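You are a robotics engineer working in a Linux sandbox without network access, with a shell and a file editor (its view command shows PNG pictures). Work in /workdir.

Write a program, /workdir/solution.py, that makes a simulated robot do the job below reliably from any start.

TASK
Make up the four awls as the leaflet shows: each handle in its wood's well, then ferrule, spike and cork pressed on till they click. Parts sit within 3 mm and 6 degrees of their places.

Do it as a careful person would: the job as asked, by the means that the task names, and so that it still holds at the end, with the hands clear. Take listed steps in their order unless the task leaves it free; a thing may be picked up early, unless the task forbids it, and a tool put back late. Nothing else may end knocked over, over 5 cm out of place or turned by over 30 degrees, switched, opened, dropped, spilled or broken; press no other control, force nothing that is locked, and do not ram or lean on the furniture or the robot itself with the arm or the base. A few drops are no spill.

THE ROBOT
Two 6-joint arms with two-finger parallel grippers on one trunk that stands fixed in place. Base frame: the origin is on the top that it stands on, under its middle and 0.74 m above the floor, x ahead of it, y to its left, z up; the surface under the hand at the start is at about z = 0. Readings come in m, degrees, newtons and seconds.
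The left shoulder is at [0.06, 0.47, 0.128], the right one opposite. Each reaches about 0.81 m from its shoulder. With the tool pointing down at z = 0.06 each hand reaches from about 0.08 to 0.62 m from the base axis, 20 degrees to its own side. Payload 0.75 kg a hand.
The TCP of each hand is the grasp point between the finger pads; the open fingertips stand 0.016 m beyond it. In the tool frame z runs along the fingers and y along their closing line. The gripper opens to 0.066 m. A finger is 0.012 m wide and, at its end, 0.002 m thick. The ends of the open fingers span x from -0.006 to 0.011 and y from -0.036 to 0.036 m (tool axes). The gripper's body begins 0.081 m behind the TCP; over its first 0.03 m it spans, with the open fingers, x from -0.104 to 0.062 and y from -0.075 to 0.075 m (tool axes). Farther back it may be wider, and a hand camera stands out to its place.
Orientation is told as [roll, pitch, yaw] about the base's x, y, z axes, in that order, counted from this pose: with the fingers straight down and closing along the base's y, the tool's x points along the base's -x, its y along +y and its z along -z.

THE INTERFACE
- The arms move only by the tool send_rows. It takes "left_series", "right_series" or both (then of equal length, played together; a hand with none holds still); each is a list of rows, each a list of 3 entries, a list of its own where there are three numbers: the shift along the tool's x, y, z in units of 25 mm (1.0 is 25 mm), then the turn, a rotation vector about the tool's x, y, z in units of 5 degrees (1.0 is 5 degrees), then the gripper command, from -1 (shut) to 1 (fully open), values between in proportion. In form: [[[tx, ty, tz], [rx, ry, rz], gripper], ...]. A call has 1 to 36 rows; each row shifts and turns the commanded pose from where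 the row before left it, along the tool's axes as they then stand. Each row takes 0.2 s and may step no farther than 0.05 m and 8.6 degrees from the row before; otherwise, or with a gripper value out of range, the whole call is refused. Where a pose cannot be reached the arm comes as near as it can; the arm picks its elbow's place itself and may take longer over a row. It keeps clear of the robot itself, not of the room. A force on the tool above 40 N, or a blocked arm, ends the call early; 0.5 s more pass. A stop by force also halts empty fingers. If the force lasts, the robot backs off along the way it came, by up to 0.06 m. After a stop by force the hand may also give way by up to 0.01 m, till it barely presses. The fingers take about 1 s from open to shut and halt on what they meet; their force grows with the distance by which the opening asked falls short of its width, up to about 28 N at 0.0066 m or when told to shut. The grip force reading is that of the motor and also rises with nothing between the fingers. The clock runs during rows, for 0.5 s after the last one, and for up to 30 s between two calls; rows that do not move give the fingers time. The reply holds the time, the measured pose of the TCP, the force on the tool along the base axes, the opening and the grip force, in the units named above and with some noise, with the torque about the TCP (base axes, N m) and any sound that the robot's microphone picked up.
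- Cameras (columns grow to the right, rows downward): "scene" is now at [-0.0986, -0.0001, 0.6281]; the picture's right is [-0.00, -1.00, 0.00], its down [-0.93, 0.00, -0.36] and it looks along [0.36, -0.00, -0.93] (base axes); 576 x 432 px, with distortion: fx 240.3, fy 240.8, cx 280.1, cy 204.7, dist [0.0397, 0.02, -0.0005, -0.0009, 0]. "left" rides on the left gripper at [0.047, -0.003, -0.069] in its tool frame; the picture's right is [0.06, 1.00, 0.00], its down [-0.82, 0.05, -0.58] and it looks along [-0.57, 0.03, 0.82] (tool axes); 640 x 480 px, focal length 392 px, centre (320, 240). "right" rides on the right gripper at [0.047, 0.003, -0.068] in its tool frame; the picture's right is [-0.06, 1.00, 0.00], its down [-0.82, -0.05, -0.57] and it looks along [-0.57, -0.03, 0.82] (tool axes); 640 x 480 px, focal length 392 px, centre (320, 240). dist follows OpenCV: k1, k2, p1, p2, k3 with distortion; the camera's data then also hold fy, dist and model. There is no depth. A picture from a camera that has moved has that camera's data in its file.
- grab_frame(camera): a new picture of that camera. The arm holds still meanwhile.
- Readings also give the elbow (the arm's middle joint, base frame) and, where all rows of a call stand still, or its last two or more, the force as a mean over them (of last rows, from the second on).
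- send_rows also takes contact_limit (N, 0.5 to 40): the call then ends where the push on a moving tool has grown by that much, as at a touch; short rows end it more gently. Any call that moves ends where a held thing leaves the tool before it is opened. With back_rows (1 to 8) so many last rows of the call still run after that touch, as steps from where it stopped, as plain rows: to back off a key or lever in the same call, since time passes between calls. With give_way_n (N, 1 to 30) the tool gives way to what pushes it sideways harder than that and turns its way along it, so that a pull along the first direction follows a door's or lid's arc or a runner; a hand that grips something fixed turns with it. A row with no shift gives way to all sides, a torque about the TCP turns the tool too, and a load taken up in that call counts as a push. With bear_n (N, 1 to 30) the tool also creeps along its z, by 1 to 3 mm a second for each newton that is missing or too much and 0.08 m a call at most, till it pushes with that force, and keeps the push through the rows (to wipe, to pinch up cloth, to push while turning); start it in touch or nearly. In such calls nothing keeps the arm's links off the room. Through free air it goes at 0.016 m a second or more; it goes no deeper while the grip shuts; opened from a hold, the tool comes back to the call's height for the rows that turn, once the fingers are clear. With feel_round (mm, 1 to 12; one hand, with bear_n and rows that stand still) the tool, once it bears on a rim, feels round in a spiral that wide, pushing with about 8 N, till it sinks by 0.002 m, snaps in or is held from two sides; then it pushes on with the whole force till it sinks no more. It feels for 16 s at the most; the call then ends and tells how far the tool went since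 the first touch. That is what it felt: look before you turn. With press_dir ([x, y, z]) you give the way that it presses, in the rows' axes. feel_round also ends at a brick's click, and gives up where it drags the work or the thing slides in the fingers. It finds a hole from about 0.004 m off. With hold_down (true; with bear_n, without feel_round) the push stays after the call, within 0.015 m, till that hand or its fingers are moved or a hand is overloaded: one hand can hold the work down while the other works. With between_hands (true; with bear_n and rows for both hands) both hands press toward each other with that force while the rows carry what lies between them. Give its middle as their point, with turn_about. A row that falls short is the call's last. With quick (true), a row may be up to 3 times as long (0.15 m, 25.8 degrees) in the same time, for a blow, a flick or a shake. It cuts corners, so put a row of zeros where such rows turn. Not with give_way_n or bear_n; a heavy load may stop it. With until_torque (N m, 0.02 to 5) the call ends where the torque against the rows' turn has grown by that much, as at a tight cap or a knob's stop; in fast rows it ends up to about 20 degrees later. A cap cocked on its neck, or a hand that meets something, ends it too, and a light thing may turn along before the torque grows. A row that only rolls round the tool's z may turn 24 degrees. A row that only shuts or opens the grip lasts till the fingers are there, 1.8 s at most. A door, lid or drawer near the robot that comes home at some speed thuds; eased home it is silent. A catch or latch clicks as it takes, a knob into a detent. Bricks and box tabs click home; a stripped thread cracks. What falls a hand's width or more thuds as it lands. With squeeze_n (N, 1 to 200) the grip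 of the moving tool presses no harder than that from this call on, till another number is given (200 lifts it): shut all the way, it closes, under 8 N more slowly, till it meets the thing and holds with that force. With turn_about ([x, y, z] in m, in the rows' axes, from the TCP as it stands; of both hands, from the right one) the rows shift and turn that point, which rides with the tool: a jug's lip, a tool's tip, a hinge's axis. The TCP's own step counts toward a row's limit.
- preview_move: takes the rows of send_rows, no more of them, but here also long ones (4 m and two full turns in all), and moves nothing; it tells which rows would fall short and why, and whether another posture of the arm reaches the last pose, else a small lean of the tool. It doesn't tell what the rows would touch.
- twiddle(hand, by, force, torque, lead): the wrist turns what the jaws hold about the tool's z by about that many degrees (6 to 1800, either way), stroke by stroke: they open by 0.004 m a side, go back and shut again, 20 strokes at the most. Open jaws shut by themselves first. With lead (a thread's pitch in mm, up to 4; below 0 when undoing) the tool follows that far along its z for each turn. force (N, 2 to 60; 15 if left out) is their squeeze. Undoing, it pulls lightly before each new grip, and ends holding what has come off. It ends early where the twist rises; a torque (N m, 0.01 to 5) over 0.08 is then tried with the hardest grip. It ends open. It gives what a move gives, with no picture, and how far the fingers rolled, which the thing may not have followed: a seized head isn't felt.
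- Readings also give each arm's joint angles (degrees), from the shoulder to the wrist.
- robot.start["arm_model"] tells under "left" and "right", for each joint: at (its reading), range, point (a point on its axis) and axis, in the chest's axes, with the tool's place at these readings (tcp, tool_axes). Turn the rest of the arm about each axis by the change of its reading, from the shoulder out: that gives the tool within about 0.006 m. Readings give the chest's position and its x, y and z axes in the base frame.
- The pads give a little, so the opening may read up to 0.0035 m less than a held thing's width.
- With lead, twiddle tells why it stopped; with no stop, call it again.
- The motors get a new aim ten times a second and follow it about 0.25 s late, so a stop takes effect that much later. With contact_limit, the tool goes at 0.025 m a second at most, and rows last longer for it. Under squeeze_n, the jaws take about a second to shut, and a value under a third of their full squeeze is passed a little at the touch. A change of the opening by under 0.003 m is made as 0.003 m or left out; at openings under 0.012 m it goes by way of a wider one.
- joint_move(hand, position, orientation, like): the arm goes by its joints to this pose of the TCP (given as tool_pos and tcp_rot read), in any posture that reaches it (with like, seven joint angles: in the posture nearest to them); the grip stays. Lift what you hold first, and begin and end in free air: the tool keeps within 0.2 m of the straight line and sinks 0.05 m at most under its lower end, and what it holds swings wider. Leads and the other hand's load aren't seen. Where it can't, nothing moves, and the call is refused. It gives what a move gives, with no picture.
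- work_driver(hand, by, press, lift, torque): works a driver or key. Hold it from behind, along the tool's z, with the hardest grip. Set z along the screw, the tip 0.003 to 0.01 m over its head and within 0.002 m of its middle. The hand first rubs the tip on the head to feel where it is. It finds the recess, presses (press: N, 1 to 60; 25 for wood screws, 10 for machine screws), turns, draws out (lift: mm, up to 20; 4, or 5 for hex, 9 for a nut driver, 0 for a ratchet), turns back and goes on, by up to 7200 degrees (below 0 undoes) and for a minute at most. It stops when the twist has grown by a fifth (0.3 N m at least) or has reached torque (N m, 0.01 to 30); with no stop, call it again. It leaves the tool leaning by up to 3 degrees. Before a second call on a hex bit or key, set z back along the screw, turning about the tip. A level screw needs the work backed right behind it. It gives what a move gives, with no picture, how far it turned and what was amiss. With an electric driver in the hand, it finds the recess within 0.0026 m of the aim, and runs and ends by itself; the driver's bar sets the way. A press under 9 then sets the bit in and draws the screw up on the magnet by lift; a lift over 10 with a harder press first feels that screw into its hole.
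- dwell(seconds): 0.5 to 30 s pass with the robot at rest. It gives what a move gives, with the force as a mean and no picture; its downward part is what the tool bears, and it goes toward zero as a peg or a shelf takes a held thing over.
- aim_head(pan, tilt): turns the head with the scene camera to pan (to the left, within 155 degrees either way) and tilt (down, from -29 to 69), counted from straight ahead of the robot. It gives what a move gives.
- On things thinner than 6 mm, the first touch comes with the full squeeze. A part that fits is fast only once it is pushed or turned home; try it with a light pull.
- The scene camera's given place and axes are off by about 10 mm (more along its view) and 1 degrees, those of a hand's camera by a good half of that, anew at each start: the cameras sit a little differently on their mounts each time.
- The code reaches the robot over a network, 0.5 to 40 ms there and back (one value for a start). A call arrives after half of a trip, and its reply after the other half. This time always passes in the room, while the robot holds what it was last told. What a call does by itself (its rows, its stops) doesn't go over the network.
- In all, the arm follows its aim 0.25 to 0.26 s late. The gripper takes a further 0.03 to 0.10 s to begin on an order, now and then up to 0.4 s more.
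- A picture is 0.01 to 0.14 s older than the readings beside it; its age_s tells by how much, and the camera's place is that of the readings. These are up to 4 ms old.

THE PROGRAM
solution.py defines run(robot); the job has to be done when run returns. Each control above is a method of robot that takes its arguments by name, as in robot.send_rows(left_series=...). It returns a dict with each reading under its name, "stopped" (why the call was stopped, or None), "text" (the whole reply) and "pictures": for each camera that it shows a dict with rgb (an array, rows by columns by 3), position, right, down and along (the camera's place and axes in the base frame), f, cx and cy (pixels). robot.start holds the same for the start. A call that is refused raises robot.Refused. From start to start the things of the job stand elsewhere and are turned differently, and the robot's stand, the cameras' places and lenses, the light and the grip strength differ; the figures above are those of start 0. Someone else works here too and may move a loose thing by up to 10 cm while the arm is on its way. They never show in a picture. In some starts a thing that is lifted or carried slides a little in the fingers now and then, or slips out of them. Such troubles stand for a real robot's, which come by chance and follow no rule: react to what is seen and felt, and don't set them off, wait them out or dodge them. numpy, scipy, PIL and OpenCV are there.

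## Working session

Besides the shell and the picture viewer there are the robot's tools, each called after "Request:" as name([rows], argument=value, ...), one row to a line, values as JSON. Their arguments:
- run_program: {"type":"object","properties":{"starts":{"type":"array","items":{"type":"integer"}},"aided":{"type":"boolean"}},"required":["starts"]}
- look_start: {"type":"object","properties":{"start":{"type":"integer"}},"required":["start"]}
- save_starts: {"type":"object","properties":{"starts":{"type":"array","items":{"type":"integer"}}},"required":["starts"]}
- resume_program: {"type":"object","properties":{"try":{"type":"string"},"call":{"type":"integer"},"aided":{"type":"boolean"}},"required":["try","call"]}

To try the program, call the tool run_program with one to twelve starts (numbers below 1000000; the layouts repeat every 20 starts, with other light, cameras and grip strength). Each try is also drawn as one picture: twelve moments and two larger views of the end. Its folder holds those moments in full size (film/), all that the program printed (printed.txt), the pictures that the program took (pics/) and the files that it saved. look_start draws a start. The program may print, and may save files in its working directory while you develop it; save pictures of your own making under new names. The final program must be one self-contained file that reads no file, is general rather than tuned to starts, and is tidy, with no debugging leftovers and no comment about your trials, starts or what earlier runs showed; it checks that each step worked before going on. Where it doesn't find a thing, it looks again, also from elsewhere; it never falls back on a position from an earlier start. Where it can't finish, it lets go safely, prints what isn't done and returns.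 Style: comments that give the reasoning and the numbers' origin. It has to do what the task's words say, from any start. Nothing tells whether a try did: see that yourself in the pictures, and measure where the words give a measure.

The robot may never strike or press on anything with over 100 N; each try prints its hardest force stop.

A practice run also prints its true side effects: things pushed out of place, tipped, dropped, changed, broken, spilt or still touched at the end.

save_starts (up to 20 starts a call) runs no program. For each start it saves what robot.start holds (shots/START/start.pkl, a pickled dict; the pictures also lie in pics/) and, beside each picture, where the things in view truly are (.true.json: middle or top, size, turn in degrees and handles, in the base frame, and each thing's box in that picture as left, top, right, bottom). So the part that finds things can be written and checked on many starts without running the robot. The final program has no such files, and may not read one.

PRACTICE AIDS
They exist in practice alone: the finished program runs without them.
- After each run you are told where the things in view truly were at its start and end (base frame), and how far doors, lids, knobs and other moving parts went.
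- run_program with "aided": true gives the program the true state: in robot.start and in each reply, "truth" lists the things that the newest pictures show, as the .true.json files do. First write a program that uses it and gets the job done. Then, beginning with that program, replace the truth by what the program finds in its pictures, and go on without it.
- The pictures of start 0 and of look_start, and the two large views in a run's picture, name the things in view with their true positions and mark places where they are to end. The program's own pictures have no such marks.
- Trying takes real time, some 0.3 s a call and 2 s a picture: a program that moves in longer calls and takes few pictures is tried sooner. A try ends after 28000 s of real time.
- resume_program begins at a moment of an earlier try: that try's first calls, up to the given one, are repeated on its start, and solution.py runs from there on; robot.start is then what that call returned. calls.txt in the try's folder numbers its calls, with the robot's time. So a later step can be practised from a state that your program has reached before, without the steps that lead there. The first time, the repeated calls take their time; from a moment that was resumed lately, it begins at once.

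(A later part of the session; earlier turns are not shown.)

```bash
cd /workdir && cat src/h_plan.py
```

```text
# ---------------------------------------------------------------- planning grips

# The point of the pads that meets a part's axis: 4 mm from the tips, which then clear the table
# when they take a lying cork.
PAD, TIP = np.array([[3, 0, 12], [3, 0, 16.4]]) * MM
SLANTS = np.radians(np.arange(-150, 151, 5))  # of the fingers against a part's axis
SPINS = pose(R=about(Z, np.radians(np.arange(0, 360, 10))))  # of the hand round that axis
HOVER = 5 * MM  # a part is lined up this far above where it enters
SOFT_LIMITS = np.radians([4, 12, 12, 12, 12, 12])  # joints are better kept this far inside their limits
RELAY = 3.5  # the cost of setting a part down and taking it again

# Which arm takes a part, and at what pose; ways lists the stops that may follow, each with what it leaves to pay.
Plan = namedtuple("Plan", "part arm T ways")


class Stop(Body):
    """A place for a part: its pose there, in the frame of what it then sits in, and whether it is to stay."""

    def __init__(self, kind, T, parent=None, final=False, wood=None, spins=SPINS):
        super().__init__(kind.shape, T, parent)
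        self.depth = kind.entry - kind.home if parent else 0
        self.final, self.wood, self.spins = final, wood, spins

    @property
    def mouth(self):
        """Where the part's foot enters."""
        return apply(self.world, UP * self.depth)


def holds(station, slants=SLANTS, point=PAD):
    """Tool poses, in a part's frame, that put a point of the tool on its axis."""
    R = attitude(0, slants)
    return pose(station * UP - (R @ np.asarray(point)[..., None])[..., 0], R)


def grips(kind):
    """The holds by which a part can be carried. Fingers that come from a handle's foot would shut on its collar."""
    return holds(kind.station, SLANTS[np.abs(SLANTS) < (97 if kind is HANDLES else 180) * DEG])


def off_ground(T, opening, part):
    """Tool poses, raised where need be for the fingertips (10 by 2 mm) to clear what a part rests on."""
    lowest = apply(T, TIP)[..., 2] - np.abs(T[..., 2, :2]) @ [5 * MM, opening / 2 + 2 * MM]
    return shifted(T, np.maximum(0, part.shape.lowest(part.world) + 0.8 * MM - lowest)[..., None] * UP)


def way_back(T):
    """The empty hand comes and goes midway between straight up and the camera's line of sight, so
    that the place stays in view."""
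    return unit(UP + T[..., :3, :3] @ [0.57, 0, -0.82])


def way_in(T):
    """From where a held part comes to hover over its place; it stays short of the next awl."""
    return 0.045 * UP + 0.025 * unit(T[..., :3, :3] @ [0.57, 0, -0.82]) * [1, 1, 0]


class Planner:
    """Chooses arm, grip and way for a part. Most parts go straight to their awl. Where no arm reaches
    both places, or a lying part points the wrong way, it is set down in between and taken again."""

    def __init__(self, bench):
        self.bench, self.room, self.arms = bench, bench.room, bench.arms
        self.failed = []  # arm and tool pose of each attempt that has not worked
        self.margin = 0  # more room that is wanted at a place on the table, when planning far ahead

    def rate(self, arm, kind, stop, hold, opening, skip):
        """For each hold: the cost of the best tool pose that gives it at the stop, and that pose. The closing line
        stays within 11 degrees of level. Leaning more than some 60 degrees, the wrist cannot line a part up."""
        T = off_ground(stop.world @ stop.spins @ hold[:, None], opening, stop)
        lean, roll = np.arctan2(-T[..., 2, 0], -T[..., 2, 2]), np.abs(T[..., 2, 1])
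        cost = (lean / ((35 if stop.parent else 55) * DEG)) ** 2 + (roll / 0.2) ** 2
        cost[(roll > 0.2) | (lean < -62 * DEG) | (lean > 66 * DEG)] = np.inf
        cost[cost < np.inf] += self.rate_poses(arm, kind, stop, T[cost < np.inf], opening, skip)
        return cost.min(1), T[np.arange(len(hold)), cost.argmin(1)]

    def rate_poses(self, arm, kind, stop, T, opening, skip):
        """What counts against tool poses and the ways to them: joints near their limits, little room, a hidden stop,
        and likeness to an attempt that has failed."""
        rise = (stop.depth + HOVER) * UP
        way = np.stack([T] + [shifted(T, d) for d in (0.03 * way_back(T), 0.09 * way_back(T), rise, rise + way_in(T))])
        q = arm.solve(way)
        spare = arm.spare(q).min(0)
        cost = 1.5 * (np.maximum(0, 1 - spare / SOFT_LIMITS) ** 2).sum(-1) + 0.2 * (q[0, :, 5] / 2) ** 2
        usable = (spare.min(-1) > 0) & (np.ptp(q, axis=0).max(-1) < 45 * DEG)
        gap, least = np.where(usable, 1.0, 0), 1 * MM + (0 if stop.parent else self.margin)
        for angles in q:
            usable = gap > least
            if not usable.any():
                return np.inf
            gap[usable] = np.minimum(gap[usable], self.room.clearance(arm, angles[usable], opening, skip, landing=True))
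        eyes = apply(way[1:3, usable].reshape(-1, 4, 4), arm.camera.T[:3, 3])
        target = apply(stop.world, kind.middle if stop.parent is None else UP * max(stop.depth + 2 * MM, kind.middle[2]))
        for body in self.room.fixtures + self.bench.parts:
            if body not in skip and length(body.world[:3, 3] - target) < 0.25:
                cost[usable] += body.hides(target, eyes).reshape(2, -1).sum(0)
        for used, before in self.failed:
            alike = (used is arm) * np.exp(-2 * ((T - before)[:, :3, :3] ** 2).sum((1, 2)))
            cost += (length((T - before)[:, :3, 3]) < 0.025) * (0.4 + 1.5 * alike)
        return cost + np.where(gap > least, 3 * np.maximum(0, 1 - gap / 0.016) ** 2, np.inf)

    def rate_stop(self, arm, part, stop, hold):
        return self.rate(arm, part.kind, stop, hold, part.kind.opening, self.bench.company(stop.parent) + [part])

    def elbow_room(self, part, spots):
        """How far spots on the table are from the robot, the furniture and the other parts."""
        balls = np.vstack([self.room.robot_balls(None, False)] + [other.balls(other.world) for other in self.bench.parts if other is not part])
        gaps = [(length(spots[..., None, :2] - balls[:, :2]) - balls[:, 3]).min(-1)]
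        for body in self.room.solids:
            gaps += [solid.distance(apply(inverse(body.world), spots * [1, 1, 0] + 0.01 * UP)) for solid in body.shape.solids]
        return np.min(gaps, axis=0)

    def resting(self, part):
        """The stop at which a part is now. Close to a wall it is taken 3 mm off its middle; shutting draws it away."""
        if part.parent:
            return Stop(part.kind, part.T, part.parent)
        shifts = np.vstack([np.zeros(3), 3 * MM * heading(np.radians(np.arange(0, 360, 30)))])
        return Stop(part.kind, shifted(part.T, shifts[np.minimum(self.elbow_room(part, part.middle + shifts), 0.018).argmax()]))

    def relays(self, part, goals):
        """Where a part may be set down on its way: on free table, or a spike in another handle or the block."""
        kind, stops = part.kind, []
        lying = kind is CORKS or part.slope < 75 * DEG  # a fallen part may have to be turned before it can be set up
        if kind is SPIKES:
            stops = [Stop(kind, place.T, place.parent) for place in self.bench.vacancies(kind) if all(place.parent is not goal.parent for goal in goals)]
        spots = np.pad(grid(np.arange(0.1, 0.5, 0.0125), np.arange(-0.35, 0.4, 0.0125)), ((0, 0), (0, 1)))
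        free = self.elbow_room(part, spots) - lying * (kind.shape.height / 2 - 0.012)
        # Roomy spots near the middle, where both arms reach, come first; each further one keeps its distance.
        cost = length(spots - [0.24, 0, 0]) + 3 * np.maximum(0, 0.06 - free) + 9 * (free < 0.035)
        for count in range(18 if lying else 8):
            spot = spots[cost.argmin()]
            cost += 9 * (length(spots - spot) < 0.04 + 0.004 * count)
            if count < 8 and kind is not SPIKES:
                stops.append(Stop(kind, pose(spot), spins=SPINS[::2]))
            if lying:
                stops += [Stop(kind, kind.on_side(spot, a), spins=SPINS[::18]) for a in np.radians(np.arange(15 * (count % 2), 360, 30))]
        return stops

    def prospects(self, parts, others, ends):
        """Shortest ways from where the parts are, through other stops. ends tells, by goal and stop, what it costs to be left
        there. Returns what is then still to pay by goal and stop, and by part, goal, arm and hold; and the tool poses."""
        stops = [(part, self.resting(part)) for part in parts] + [(parts[0], stop) for stop in others]
        rated = [[self.rate_stop(arm, part, stop, grips(part.kind)) for arm in self.arms] for part, stop in stops]
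        costs, poses = (np.array([[entry[k] for entry in both] for both in rated]) for k in (0, 1))
        remains, count = ends, len(parts)
        for _ in range(3):
            in_hand = (costs + remains[..., None, None])[:, count:].min(1, initial=np.inf)
            remains = np.minimum(ends, RELAY + (costs + in_hand[:, None]).min((2, 3)))
        return remains, costs[:count, None] + in_hand, poses[:count]

    def choose_grip(self, parts, goals, early):
        """Pairs like parts with goals so that all of them cost least, and returns the plan for the cheapest pair; it has no
        arm if none is within reach. Early means that the spikes, which will be in the way, have yet to go on: then there
        is a plan only for a part that had better be moved before."""
        unsuited = np.where([[goal.wood == part.wood for goal in goals] for part in parts], 0, np.inf)
        now = future = list(self.bench.parts)
        if early:
            future = [part for part in now if part.kind is not SPIKES]
            future += [Part(kind, pose(UP * kind.home), goal.parent) for goal in goals for kind in (SPIKES, CORKS)]
        for relayed in (False, True):
            stops = (self.relays(parts[0], goals) if relayed else []) + goals
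            self.bench.parts[:], self.margin = future, early * 5 * MM
            try:
                remains, totals, poses = self.prospects(parts, stops, np.where(np.eye(len(parts + stops))[-len(goals):], 0, np.inf))
            finally:
                self.bench.parts[:], self.margin = now, 0
            if early and relayed:
                stops, later = stops[:-len(goals)], remains[:, :-len(goals)]
                remains, totals, poses = self.prospects(parts, stops, later - (np.arange(later.shape[1]) < len(parts)))
            costs = remains[:, :len(parts)].T + unsuited
            pairs = list(zip(*linear_sum_assignment(np.minimum(costs, 100))))
            if max(costs[pair] for pair in pairs) < 2 * RELAY + 2:
                break
        note('costs', np.minimum(costs - RELAY, 99).ravel(), len(stops))  #D
        if early:
            pairs = [(p, g) for p, g in pairs if relayed and (costs[p, g] == np.inf or costs[p, g] < later[g, p] - 1.01)]
            if not pairs:
                return None
        p, g = min(pairs, key=lambda pair: totals[pair].min() + unsuited[pair])
        a, h = np.unravel_index(totals[p, g].argmin(), totals.shape[2:])
        note('plan', parts[p].kind.name, parts[p].middle / MM, self.arms[a].side, '%.2f' % totals[p, g].min(), 5 * (h - len(grips(parts[p].kind)) // 2), 'to', goals[g].world[:2, 3] / MM)  #D
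        if costs[p, g] == np.inf:
            return Plan(parts[p], None, None, [])
        return Plan(parts[p], self.arms[a], poses[p, a, h], list(zip(remains[g, len(parts):], stops)))

    def choose_stop(self, arm, ways):
        """Where the held part goes next, as it really sits in the fingers, and the tool's pose there. If none of the
        planned ways will do, it is set down at any relay."""
        part, best = arm.held, (np.inf,)
        hold = inverse(part.T)
        hold = pose(R=about(Z, np.pi / 2 - azimuth_of(hold[:3, 1]))) @ hold  # so that one spin is exactly level
        for remains, stop in sorted(ways + [(10 * RELAY, stop) for stop in self.relays(part, [])], key=lambda way: way[0]):
            if remains < best[0] and not getattr(stop.parent, "wedged", False):
                [cost], [T] = self.rate_stop(arm, part, stop, hold[None])
                if cost + remains < best[0]:
                    best = cost + remains, stop, T
        if best[0] == np.inf:
            raise Setback("there was no place within reach for the " + part.kind.name)
        note('stop', best[1].final, best[1].world[:3, 3] / MM, best[1].world[:3, 2], '%.2f' % best[0], 'q', arm.solve(best[2]) / DEG)  #D
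        return best[1:]

    def choose_pinch(self, part):
        """The arm and tool pose for gripping a part that stays where it is."""
        rated = [(arm, *self.rate_stop(arm, part, self.resting(part), grips(part.kind))) for arm in self.arms]
        arm, costs, T = min(rated, key=lambda entry: entry[1].min())
        if costs.min() == np.inf:
            raise Setback(f"the {part.kind.name} was out of reach")
        return arm, T[costs.argmin()]

    def choose_drag(self, part):
        """A part that cannot be taken is pinched where it can be, and drawn along the table to where it can be taken. A short
        one is pinched any way round, and may then point anywhere. Returns the arm, its pose and opening, and the shift."""
        kind, rest = part.kind, self.resting(part).T
        opening = 2 * kind.shape.radius + 0.021  # a cork measures 12 mm more across its corners
        middle, azimuth, balls = apply(rest, kind.middle), azimuth_of(rest[:3, 2]), part.balls(rest)
        frames, turns = pose(middle) @ SPINS, np.radians([0, 45, 90, 135])
        if kind.long and not part.on_end:
            frames = [pose(apply(rest, k * kind.shape.height * UP), about(Z, azimuth + a)) for k, a in grid((0.25, 0.5, 0.75), (0, np.pi))]
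            turns = [0]
        pinches = []
        for arm, frame in product(self.arms, frames):
            costs, T = self.rate(arm, kind, Stop(kind, rest, spins=(inverse(rest) @ frame)[None]), holds(0), opening, [part])
            pinches += [(costs[k], arm, T[k]) for k in costs.argsort()[:3] if costs[k] < np.inf]
        pinches.sort(key=lambda pinch: pinch[0])
        best = (np.inf,)
        for distance, bearing in grid((0.02, 0.04, 0.07, 0.1), np.radians(np.arange(0, 360, 30))):
            path = np.linspace(0, 1, 9)[:, None] * distance * heading(bearing)
            gaps = (self.elbow_room(part, balls[:, :3] + path[:, None]) - balls[:, 3]).min(1)
            if gaps[-1] < 5 * MM or gaps.min() < min(gaps[0], 5 * MM) - 0.5 * MM:
                continue
            lying = [Stop(kind, kind.on_side(middle + path[-1], azimuth + a)) for a in turns]
            after = 2 * np.mean([min(5, *(self.rate_stop(arm, part, stop, grips(kind))[0].min() for arm in self.arms)) for stop in lying])
            for cost, arm, T in pinches:
                if cost + after + 10 * distance >= best[0]:
                    break
                q = arm.solve(shifted(T, path[2:]))
                if arm.spare(q).min() > 0 and self.room.clearance(arm, q, opening, [part], landing=True).min() > 3 * MM:
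                    best = cost + after + 10 * distance, arm, T, opening, path[-1]
        if best[0] == np.inf:
            raise Setback(f"the {kind.name} was out of reach")
        note('drag', best[1].side, best[0], best[2][:3, 2], best[4] / MM)  #D
        return best[1:]

    def choose_press(self, part):
        """The arm, tool pose, point of the tool and opening for pressing a part home. The pads alone would
        slip: so the fingertips bear on a ferrule's rim (astride the tenon) or on a cork's top, and a
        spike is pinched where it tapers."""
        kind, slants = part.kind, SLANTS[np.abs(SLANTS) < 60 * DEG]
        point = np.outer(4 * np.tanh(slants / (3 * DEG)), [MM, 0, 0]) + TIP  # the tips' lower edge
        station, opening = kind.shape.height + 1 * MM, 13.2 * MM if kind is FERRULES else 4 * MM
        if kind is SPIKES:
            point, station, opening = np.tile(PAD, (len(slants), 1)), 83 * MM, kind.opening
        stop, options = Stop(kind, pose(UP * kind.home), part.parent), []
        stop.depth = 0
        for arm in self.arms:
            cost, T = self.rate(arm, kind, stop, holds(station, slants, point), opening, self.bench.company(part.parent))
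            cost += 0.3 * np.abs(arm.solve(T) - arm.q).max(1)
            options.append((cost.min(), arm, T[cost.argmin()], point[cost.argmin()], opening))
            note('press plan', arm.side, cost.min(), slants[cost.argmin()] / DEG)  #D
        best = min(options, key=lambda option: option[0])
        if best[0] == np.inf:
            raise Setback(f"the {kind.name} could not be reached for pressing")
        return best[1:]
```

```bash
cd /workdir && cat src/i_job.py
```

```text
# ---------------------------------------------------------------- the job

class Job:
    """Works through the leaflet. Every move is chosen from what the bench holds at that moment, so
    after a setback the work simply goes on from what is seen."""

    def __init__(self, robot):
        self.robot, self.bench = robot, Bench(robot)
        self.room, self.planner = self.bench.room, Planner(self.bench)
        self.ways, self.deliveries = [], 0  # for the held part: where it may go, and how often that has been tried

    @contextmanager
    def attempt(self, arm, T):
        """A pose stays on the planner's list of failures unless the work at it goes through."""
        self.planner.failed.append((arm, T))
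        yield
        self.planner.failed.pop()

    # ---- the hand's moves

    def approach(self, arm, part, T, opening, gap=0.0):
        """Brings the empty hand to a pose at a part, or a gap above it, looking twice on the way. Returns the pose as corrected."""
        arm.set_opening(opening, wait=False)
        self.room.travel(arm, shifted(T, 0.09 * way_back(T)))
        station = (apply(T, PAD) - part.world[:3, 3]) @ part.world[:3, 2] * UP
        for far in (True, False):
            before = part.world
            self.bench.see(arm, part, far)
            R = rotation_onto(before[:3, 2], part.world[:3, 2]) if not part.on_end else np.eye(3)
            moved = pose(apply(part.world, station), R) @ pose(-apply(before, station)) @ T
            note('approach', part.kind.name, far, twist_to(T, moved) * TW)  #D
            if (length(twist_to(T, moved).reshape(2, 3)) > [0.015, 15 * DEG]).any():
                raise Setback(f"the {part.kind.name} was not where it had been")
            T = off_ground(moved, opening, part)
            if far:
                way = arm.solve(np.array([shifted(T, back * way_back(T)) for back in (0, 0.03, 0.06)]))
                if self.room.clearance(arm, way, opening, self.bench.company(part.parent) + [part], landing=True).min() < -1.5 * MM:
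                    raise Setback(f"something stood in the way to the {part.kind.name}")
            arm.slide(shifted(T, 0.03 * way_back(T) if far else gap * UP))
        for _ in range(2):
            pad, goal = apply(arm.hand.T, PAD), apply(T, PAD) + gap * UP
            note('trim', (goal - pad) / MM)  #D
            if length(goal - pad) < 1.2 * MM:  # every move errs by about half of that
                break
            arm.trim(pad, goal)
        return T

    def withdraw(self, arm, opening):
        arm.set_opening(opening)
        arm.held = None
        arm.slide(0.06 * way_back(arm.hand.T))

    def leave(self, arm, part):
        """Withdraws from a part, and if it sits in something, sees afresh that both stand as they should."""
        self.withdraw(arm, part.kind.opening)
        if part.parent:
            arm.sighted.clear()
            self.bench.see(arm, part, far=False)

    def take(self, arm, part, T):
        kind, depth = part.kind, self.planner.resting(part).depth
        pad = apply(self.approach(arm, part, T, kind.opening), PAD)
        if kind is SPIKES and abs(part.slope) < 3 * DEG:  # the hand's height is less sure than it is thick, so the tips feel for the table
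            if arm.feel_down(apply(arm.hand.T, PAD), pad - 8 * MM * UP):
                arm.relax()
                part.T = shifted(part.T, (apply(arm.hand.T, PAD)[2] - pad[2] + 0.8 * MM) * UP)
        arm.set_opening(0)
        note('grip', kind.name, arm.opening / MM)  #D
        if not kind.fits(arm.opening):
            self.withdraw(arm, kind.opening)
            raise Setback(f"the fingers missed the {kind.name}")
        # The pads have centred it between them.
        part.attach(arm.hand)
        axis, pad = part.T[:3, 2], apply(part.T, UP * kind.station)
        part.T = pose(pad * [1, 0, 1], rotation_onto(axis, axis * [1, 0, 1])) @ pose(-pad) @ part.T
        part.hold, part.seated, arm.held = part.T, False, part
        arm.slide((depth + HOVER) * UP, step=0.005)
        arm.slide(way_in(arm.hand.T))
        self.bench.see_held(arm, self.bench.look(arm))

    def drag(self, part):
        """Draws a part along the table, where it cannot fall however it sits in the fingers."""
        arm, T, opening, shift = self.planner.choose_drag(part)
        with self.attempt(arm, T):
            self.approach(arm, part, T, opening)
            arm.set_opening(0)
            note('pinch', arm.opening / MM)  #D
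            arm.slide(shift + 2 * MM * UP, step=0.005)
            part.T, part.range, part.drags = shifted(part.T, shift), 1, part.drags + 1
            self.withdraw(arm, opening)
        self.bench.notice(arm, self.bench.look(arm), keen=True)

    def straighten(self):
        """Sets a wedged awl upright by its topmost part. Tells whether there was one."""
        for handle in self.bench.of_kind(HANDLES):
            if handle.wedged:
                top = max(self.bench.riders(handle), key=lambda part: STEPS.index(part.kind))
                arm, T = self.planner.choose_pinch(top)
                with self.attempt(arm, T):
                    self.approach(arm, top, T, top.kind.opening)
                    arm.set_opening(0)
                    note('straighten', arm.opening / MM, handle.T[:2, 2] / DEG)  #D
                    arm.slide(self.bench.rack.T @ self.bench.socket(handle.wood) @ inverse(handle.world) @ arm.hand.T, step=0.003)
                    handle.wedged = False
                    self.leave(arm, top)
                return True
        return False

    def over(self, arm, stop, height):
        """The tool pose that holds the part in line with its stop, at a height over the mouth."""
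        T, axis = arm.held.world, UP if stop.parent else stop.world[:3, 2]
        return pose(stop.mouth + height * UP, rotation_onto(T[:3, 2], axis)) @ pose(-T[:3, 3]) @ arm.hand.T

    def size_up(self, arm, base=None):
        """Looks at the held part, and at the awl or block that it is to go in."""
        picture = self.bench.look(arm)
        if isinstance(base, Part):
            share = self.bench.see_base(arm, picture, base)
            note('base', share, base.T[:3, 3] / MM, base.T[:2, 2] / DEG)  #D
        self.bench.see_held(arm, picture)
        if not arm.held.kind.fits(arm.opening):
            raise Setback(f"the {arm.held.kind.name} was not between the fingers")
        return picture

    def insert(self, arm, stop):
        """Lines the part up and dips it in. One picture tells least along its line of sight, so further tries go that way."""
        part, further = arm.held, 0
        for offset in (0, 0, 1.5, -1.5, 3, -3):
            picture = self.size_up(arm, stop.parent)
            for _ in range(2):
                note('line up', (stop.mouth + HOVER * UP - part.world[:3, 3]) / MM, 'axis', part.world[:2, 2] / DEG)  #D
                if length(stop.mouth + HOVER * UP - part.world[:3, 3]) < 3 * MM and angle_between(part.world[:3, 2], UP) < 2 * DEG:
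                    break
                arm.slide(self.over(arm, stop, HOVER))
                picture = self.size_up(arm, stop.parent)
            aim = stop.mouth + (further + offset * MM) * unit((part.world[:3, 3] - picture.eye) * [1, 1, 0])
            for _ in range(3):
                if length((aim - part.world[:3, 3])[:2]) > 0.8 * MM:
                    arm.trim(part.world[:3, 3], aim + 0.8 * HOVER * UP)
                    note('trimmed', (part.world[:3, 3] - aim) / MM)  #D
            # A spike that seems to have slid may have swung instead, and then its foot is that much higher than it seems.
            pad = apply(arm.hand.T, PAD)
            proof = 4 * MM + (part.kind is SPIKES) * np.clip(length(pad - part.world[:3, 3]) - SPIKES.station - 1 * MM, 0, 12 * MM)
            arm.feel_down(part.world[:3, 3], aim - (proof + 2 * MM) * UP)
            note('dipped', offset, further / MM, (part.world[:3, 3] - aim) / MM, self.robot.last[arm.side + '_force'])  #D
            self.size_up(arm)
            foot, pad = part.world[:3, 3], apply(arm.hand.T, PAD)
            sunk = stop.mouth[2] - foot[2]
            note('dipped seen', (foot - stop.mouth) / MM, proof / MM)  #D
            if sunk > proof:
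                return
            # A foot that seems to be below the rim on which it stands is nearer to the camera than it seems.
            further = np.clip(0.5 * sunk, -1.2 * MM, 1.2 * MM)
            if part.kind is SPIKES and abs(sunk) > 3 * MM:
                true_foot = picture.on_level(picture.project(foot)[0], stop.mouth[2])
                part.world = pose(true_foot, rotation_onto(pad - foot, pad - true_foot)) @ pose(-foot) @ part.world
                part.hold, further = part.T, 0
            arm.trim(part.world[:3, 3], aim + HOVER * UP)
        raise Setback(f"the {part.kind.name} would not go in")

    def lower(self, arm, stop):
        """Lowers the part until it is borne. In a hole that must be at about the right height: beside a spike, a cork goes down just as easily."""
        part, rest = arm.held, stop.world[:3, 3]
        if stop.parent and part.world[2, 3] > rest[2] + 7 * MM:
            arm.slide(self.over(arm, stop, 5 * MM - stop.depth), step=0.004)
            note('lowered', (part.world[:3, 3] - rest) / MM, self.robot.last[arm.side + '_force'])  #D
        borne = arm.feel_down(part.world[:3, 3], rest - (7 if stop.parent else 12) * MM * UP)
        arm.relax()
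        if stop.parent and not (borne and part.world[2, 3] - rest[2] < 5 * MM + 0.1 * stop.depth):
            arm.slide((stop.mouth[2] + HOVER - part.world[2, 3]) * UP, step=0.004)
            raise Setback(f"the {part.kind.name} did not come to rest in its place")

    def deliver(self, arm, stop, T):
        """Takes the held part to a stop and leaves it there."""
        part, kind, clicks = arm.held, arm.held.kind, arm.clicks
        self.room.travel(arm, shifted(T, (stop.depth + HOVER) * UP + way_in(T)))
        hold = part.T
        picture = self.size_up(arm, stop.parent)
        if (length(twist_to(hold, part.T).reshape(2, 3)) > [0.012, 8 * DEG]).any():
            raise Setback(f"the {kind.name} slid in the fingers")
        if not stop.parent:
            self.bench.notice(arm, picture, keen=False)
            if any(length(other.middle - stop.mouth) < 0.025 for other in self.bench.parts):
                raise Setback("the place for setting down was taken")
        arm.slide(self.over(arm, stop, HOVER))
        if stop.parent:
            self.insert(arm, stop)
        else:
            self.size_up(arm)
        self.lower(arm, stop)
        part.parent, part.T, part.range = stop.parent, stop.T, 0.2
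        part.clicked = arm.clicks > clicks and bool(self.bench.company(stop.parent))
        part.seated = stop.final or part.clicked
        self.leave(arm, part)

    def press(self, part):
        """Presses a part that sits on its awl till it clicks."""
        kind = part.kind
        arm, T, point, opening = self.planner.choose_press(part)
        clicks, gap = arm.clicks, 0 if kind is SPIKES else 3 * MM
        with self.attempt(arm, T):
            T = self.approach(arm, part, T, opening, gap)
            if kind is SPIKES:
                arm.set_opening(0)
                note('grip', kind.name, arm.opening / MM)  #D
            else:
                arm.feel_down(apply(arm.hand.T, point), apply(T, point) - 7 * MM * UP)
            # The stiffest, the ferrule, takes 15 to 24 N on top of the joints' friction.
            part.presses += arm.clicks == clicks and arm.press(apply(arm.hand.T, point), 30, 7 * MM)
            part.clicked = arm.clicks > clicks
            if part.presses == 2 and kind is FERRULES:  # it clicks only one way up, and after a fall that cannot be seen
                part.T, part.seated, part.presses = part.turned_over(), False, 0
            elif part.presses == 2:
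                print(f"The {kind.name} of the {part.parent.wood.lower()} awl will go no farther, but no click was heard.")
                part.clicked = True
            if kind is not SPIKES:
                arm.slide(6 * MM * UP)
            self.leave(arm, part)
            if not part.clicked:
                raise Setback(f"the {kind.name} did not click")

    # ---- the order of things

    def goals(self, kind, parts, early):
        """Where parts may go to stay. Spikes fill the wells from the far end, so that an empty handle
        nearer to the block can pass them from one arm to the other."""
        if kind is HANDLES:
            return [Stop(kind, self.bench.socket(part.wood), self.bench.rack, True, part.wood) for part in parts]
        handles = self.bench.wanting(SPIKES if early else kind)
        if kind is SPIKES:
            handles = [max(handles, key=lambda handle: length(handle.middle - parts[0].middle))]
        return [Stop(kind, pose(UP * kind.home), handle, True) for handle in handles]

    def put_down(self):
        """Takes a held part to its next stop, or after three failures to any relay, to be gripped anew. Tells whether there was one."""
        for arm in self.bench.arms:
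            if arm.held:
                self.deliveries += 1
                stop, T = self.planner.choose_stop(arm, self.ways if self.deliveries <= 3 else [])
                with self.attempt(arm, T):
                    self.deliver(arm, stop, T)
                return True
        return False

    def advance(self, kind, early=False):
        """Does the next thing toward fitting all parts of a kind, or if early toward having them where they
        can be reached later. Tells whether there was any."""
        bench = self.bench
        if self.put_down() or self.straighten():
            return True
        seated = [part for part in bench.of_kind(kind) if part.seated]
        for part in seated:
            if not part.clicked and kind is not HANDLES:
                self.press(part)
                return True

        def spare():
            return [part for part in bench.of_kind(kind) if not part.seated and not any(part.wood == other.wood for other in seated if other.wood)]

        wanted = 4 - len(seated) if kind is HANDLES else len(bench.wanting(SPIKES if early else kind))
        # A part that has just gone missing is sought at once, lest the hand land on it.
        near = bench.last_place.pop(kind, None)
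        bench.search(lambda: len(spare()) >= wanted, near, 12 if near is not None else 0)
        if not wanted or not bench.search(spare, near):
            return False
        parts = [part for part in spare() if kind is FERRULES and part.parent] or spare()  # one that is to come off goes first
        plan = self.planner.choose_grip(parts, self.goals(kind, parts, early), early)
        if plan and plan.arm:
            self.ways, self.deliveries = plan.ways, 0
            with self.attempt(plan.arm, plan.T):
                self.take(plan.arm, plan.part, plan.T)
        elif plan and not plan.part.parent and plan.part.drags < 4:
            self.drag(plan.part)
        elif plan:
            raise Setback(f"the {kind.name} was out of reach")
        return bool(plan)

    def inspect(self):
        """Looks once more at each cork that is on, and so at its awl."""
        if self.straighten():
            return True
        for cork in [part for part in self.bench.of_kind(CORKS) if part.clicked]:
            arm, T, _, opening = self.planner.choose_press(cork)
            with self.attempt(arm, T):
                self.room.travel(arm, shifted(T, 0.09 * way_back(T)))
                self.bench.see(arm, cork, far=True)

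    def recover(self):
        """Finds out whether a held part is still there, and lifts the hands clear."""
        for arm in self.bench.arms:
            try:
                if arm.held:
                    arm.set_opening(0)
                    if not arm.held.kind.fits(arm.opening):
                        self.bench.forget(arm.held)
                        arm.held = None
                elif arm.grip == -1:
                    arm.set_opening(arm.opening + 0.014)
                if arm.hand.T[2, 3] < 0.2:
                    arm.slide(0.04 * UP)
                arm.get_in_step()
            except (Setback, self.robot.Refused) as trouble:
                print("While backing off:", trouble)

    def persist(self, step, patience):
        """Repeats a step until it has nothing more to do, or has failed too often."""
        while patience:
            try:
                if not step():
                    return True
            except Exception as trouble:  # besides setbacks: a refused call, or a fit with nothing to go on
                print("Setback:", trouble)
                isinstance(trouble, Setback) or traceback.print_exc(file=sys.stdout)  #D
                note('SETBACK', trouble)  #D
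                patience -= 1
                self.recover()
        return False

    def survey(self, most):
        self.bench.search(lambda: all(len(self.bench.of_kind(kind)) >= 4 for kind in STEPS), most=most)

    def work(self):
        self.persist(lambda: self.survey(25), 3)
        for kind in STEPS:
            if kind is SPIKES:
                self.persist(lambda: self.survey(25), 3)
                self.persist(lambda: self.advance(CORKS, early=True), 6)
            self.persist(lambda: self.advance(kind), 12)
        self.persist(self.inspect, 4)

    def undone(self):
        done = {(part.parent.wood if part.clicked else part.wood, part.kind)
                for part in self.bench.parts if part.clicked or (part.seated and part.kind is HANDLES)}
        return [f"the {kind.name} of the {wood.lower()} awl" for kind in STEPS for wood in WOODS if (wood, kind) not in done]

    def run(self):
        if self.persist(self.bench.draw_back, 3) and self.persist(self.bench.prepare, 3):
            self.work()
            if self.undone():
                self.work()
        self.ways = []
        self.persist(self.put_down, 4)
        for arm in self.bench.arms:
            self.persist(lambda: self.room.park(arm), 3)
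        print("Not done: " + ", ".join(self.undone()) if self.undone() else "All four awls are made up.")
```

```bash
cd /workdir && cat ed.py && cat lint.py | head -40 && for n in 120 130 140; do echo $n $(cat src/[a-i]_*.py | grep -v '#D$' | awk -v n=$n 'length>n' | wc -l); done; python -c "import black" ; python -c "import pyflakes"; python -c "import yapf"; python --version
```

```text
def sub(f,a,b,n=1):
    s=open(f).read(); assert s.count(a)>=1,(f,a); assert n!=1 or s.count(a)==1,(f,a,s.count(a)); open(f,'w').write(s.replace(a,b))
def between(f,a,b,new):
    s=open(f).read(); assert s.count(a)==1,(f,a,s.count(a)); i=s.index(a); j=s.index(b,i) if b else len(s); open(f,'w').write(s[:i]+new+s[j:])
A,B,C,D,E,F,G,H,I=['src/'+n for n in 'a_geom.py b_chain.py c_vision.py d_arm.py e_room.py f_find.py g_bench.py h_plan.py i_job.py'.split()]
import ast,builtins,sys,symtable
src=open(sys.argv[1] if len(sys.argv)>1 else 'solution.py').read(); top=symtable.symtable(src,'s','exec'); g={s.get_name() for s in top.get_symbols() if s.is_assigned() or s.is_imported() or s.is_namespace()}
used=set()
def walk(t):
    for s in t.get_symbols():
        if s.is_referenced() and (s.is_global() or t is top):
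            used.add(s.get_name())
            if s.get_name() not in g and not hasattr(builtins,s.get_name()): print('undefined',s.get_name(),t.get_name())
    for c in t.get_children(): walk(c)
walk(top); print('unused',sorted(g-used))
tree=ast.parse(src); attrs={n.attr for n in ast.walk(tree) if isinstance(n,ast.Attribute) and isinstance(n.ctx,ast.Load)}
print('unused methods',[f.name for c in ast.walk(tree) if isinstance(c,ast.ClassDef) for f in c.body if isinstance(f,ast.FunctionDef) and f.name not in attrs and f.name[:2]!='__'])
defs={f.name for f in ast.walk(tree) if isinstance(f,ast.FunctionDef)}|{n.attr for n in ast.walk(tree) if isinstance(n,ast.Attribute) and isinstance(n.ctx,ast.Store)}|{n.id for n in ast.walk(tree) if isinstance(n,ast.Name)}
print('odd attrs',sorted({n.attr for n in ast.walk(tree) if isinstance(n,ast.Attribute) and n.attr not in defs and ast.unparse(n.value).split('.')[-1] in ('self','bench','planner','room','arm','part','kind','stop','plan')}))
120 100
130 41
140 9
Python 3.13.15Traceback (most recent call last):
  File "<string>", line 1, in <module>
    import black
ModuleNotFoundError: No module named 'black'
Traceback (most recent call last):
  File "<string>", line 1, in <module>
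    import pyflakes
ModuleNotFoundError: No module named 'pyflakes'
Traceback (most recent call last):
  File "<string>", line 1, in <module>
    import yapf
ModuleNotFoundError: No module named 'yapf'
```

```bash
cd /workdir && cp -r src old/src_1330 && for f in src/[a-i]_*.py; do grep -v '#D$' $f | awk -v f=${f:4:1} 'length>130 {print f": "$0}'; done
```

```text
b:         bend = np.arccos(np.clip((length(to_wrist) ** 2 - self.upper ** 2 - self.fore ** 2) / (2 * self.upper * self.fore), -1, 1))
d:         H[:, arm.slot] = -arm_to_rack @ np.c_[arm.chain.jacobian(arm.q + arm.errors[:6], hand[:3, 3]), np.kron(np.eye(2), hand[:3, :3])]
d:         Shoulder and elbow sag under the arm's weight. The figures (degrees) are a least-squares fit to small moves in many postures."""
d:         """Rows count from the commanded pose, which is not told and strays over long moves; a joint move sets it to a known one."""
d:             self.take(self.robot.joint_move(hand=self.side, position=told[:3, 3].tolist(), orientation=angles.tolist(), like=self.angles))
e:         between = cdist(points[:, rounded].reshape(-1, 3), balls[:, :3]).reshape(*points[:, rounded].shape[:2], len(balls)) - balls[:, 3]
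f:         ray, heights, slopes = (point - eye) / (point - eye)[2], np.arange(55, 0, -1) * MM, np.radians(np.arange(-60, 61))[:, None]
f: WOODS = {"BLACKWOOD": (-0.7, 0.21, -0.02), "BOXWOOD": (0.54, 0.37, -0.57), "PADAUK": (0.25, 0.9, -0.2), "PURPLEHEART": (-0.22, 0.63, 0.37)}
f:         mat, wood = (np.median(colour[where][::7], 0) if where.any() else np.zeros(3) for where in (self.free & bare > 0, self.free > bare))
f:         off_prop = length(hue - wood * np.clip(hue @ wood / (wood @ wood + 1e-6), 0, 1.3)[..., None])  # at its edge, wood and mat mix
f:         return seen.sum() / inside.sum(), self.crop(self.thing, corner, size)[seen].mean(), np.median(self.crop(self.colour, corner, size)[seen], 0)
f:         mask = cv2.morphologyEx(((self.thing > 0.7) & (self.free > 0)).astype(np.uint8), cv2.MORPH_OPEN, np.ones((3, 3), np.uint8))
f:                 if kind.areas[0] < area < kind.areas[1] and (not thing or thing.kind in (kind, CORKS)) and not (handicap and best > 1.6):
f:         if picture.inside(pixels).all() and depth.max() < 0.36 and not any(b.hides(picture.eye, points[::7]).any() for b in blockers):
f:         beyond = np.maximum(np.abs(across * np.cos(yaw) - down * np.sin(yaw)) - 0.145, np.abs(across * np.sin(yaw) + down * np.cos(yaw)) - 0.04)
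f:     sure, leaflet.world = picture.search(leaflet, [], 50, [leaflet.world @ pose(R=about(Z, a * DEG)) for a in range(-8, 9, 2)], blur=2)
f:         fit([(picture, body)], [(body, level, spread([20, 20, 0.1], [0.1, 0.1, 3]))], [], (6, 4, 3, 2, 2) if body is leaflet else (3, 2, 2))
g:             return [Part(kind, self.socket(wood), self.rack, wood) for wood in self.woods if all(part.wood != wood for part in known)]
g:         azimuth, lean, distance, along = grid(np.arange(-110, 31, 14), np.arange(-30, 41, 10), (0.22, 0.26, 0.3, 0.34), (0, 0.05, 0.1)).T
g:         astray = [kind for kind in self.missed if keen and kind is not HOLDER and sum(bool(part.parent) for part in self.of_kind(kind)) < 4]
g:         if (self.refit(self.leaflet, picture, arm, self.leaflet.world, spread([3, 4, 0.01], [0.01, 0.01, 0.5]), 0, (12, 6, 3, 2), 40) or 0) > 0.5:
g:         return self.refit(block, picture, arm, block.T, spread([3, 3, 1], [0.2, 0.2, 2]), 0.04, (max(6, 4 * scale), 6, 4, 3, 2, 2), 20)
g:         """Pushed aside at its top, an awl can stick at 5 to 8 degrees between the walls of its well. Tries whether that fits far better."""
g:             # A spike tilted toward the camera looks just like one that has slid along itself, so there the tilt is taken on trust.
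g:             guesses = [pose(pad + down * sunk * MM, turn(axes[:, 1] * swing * k)) @ pose(-pad) @ held for sunk in range(-3, 13, 3) for k in range(-4, 5)]
g:         cells = np.pad(grid(np.arange(-0.06, 0.63, 0.015), np.arange(-0.48, 0.54, 0.015)), ((0, 0), (0, 1)), constant_values=0.008)
g:         T = pose(arm.chain.shoulder * [1, 1, 0] + radius[:, None] * heading(bearing) + 0.22 * UP, attitude(bearing + swing * DEG, lean * DEG))
h:         balls = np.vstack([self.room.robot_balls(None, False)] + [other.balls(other.world) for other in self.bench.parts if other is not part])
h:             stops = [Stop(kind, place.T, place.parent) for place in self.bench.vacancies(kind) if all(place.parent is not goal.parent for goal in goals)]
h:                 stops += [Stop(kind, kind.on_side(spot, a), spins=SPINS[::18]) for a in np.radians(np.arange(15 * (count % 2), 360, 30))]
h:                 remains, totals, poses = self.prospects(parts, stops, np.where(np.eye(len(parts + stops))[-len(goals):], 0, np.inf))
h:             frames = [pose(apply(rest, k * kind.shape.height * UP), about(Z, azimuth + a)) for k, a in grid((0.25, 0.5, 0.75), (0, np.pi))]
h:             after = 2 * np.mean([min(5, *(self.rate_stop(arm, part, stop, grips(kind))[0].min() for arm in self.arms)) for stop in lying])
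i:         """Brings the empty hand to a pose at a part, or a gap above it, looking twice on the way. Returns the pose as corrected."""
i:                 if self.room.clearance(arm, way, opening, self.bench.company(part.parent) + [part], landing=True).min() < -1.5 * MM:
i:         if kind is SPIKES and abs(part.slope) < 3 * DEG:  # the hand's height is less sure than it is thick, so the tips feel for the table
i:                 if length(stop.mouth + HOVER * UP - part.world[:3, 3]) < 3 * MM and angle_between(part.world[:3, 2], UP) < 2 * DEG:
i:             proof = 4 * MM + (part.kind is SPIKES) * np.clip(length(pad - part.world[:3, 3]) - SPIKES.station - 1 * MM, 0, 12 * MM)
i:         """Lowers the part until it is borne. In a hole that must be at about the right height: beside a spike, a cork goes down just as easily."""
i:         """Takes a held part to its next stop, or after three failures to any relay, to be gripped anew. Tells whether there was one."""
i:             return [part for part in bench.of_kind(kind) if not part.seated and not any(part.wood == other.wood for other in seated if other.wood)]
```

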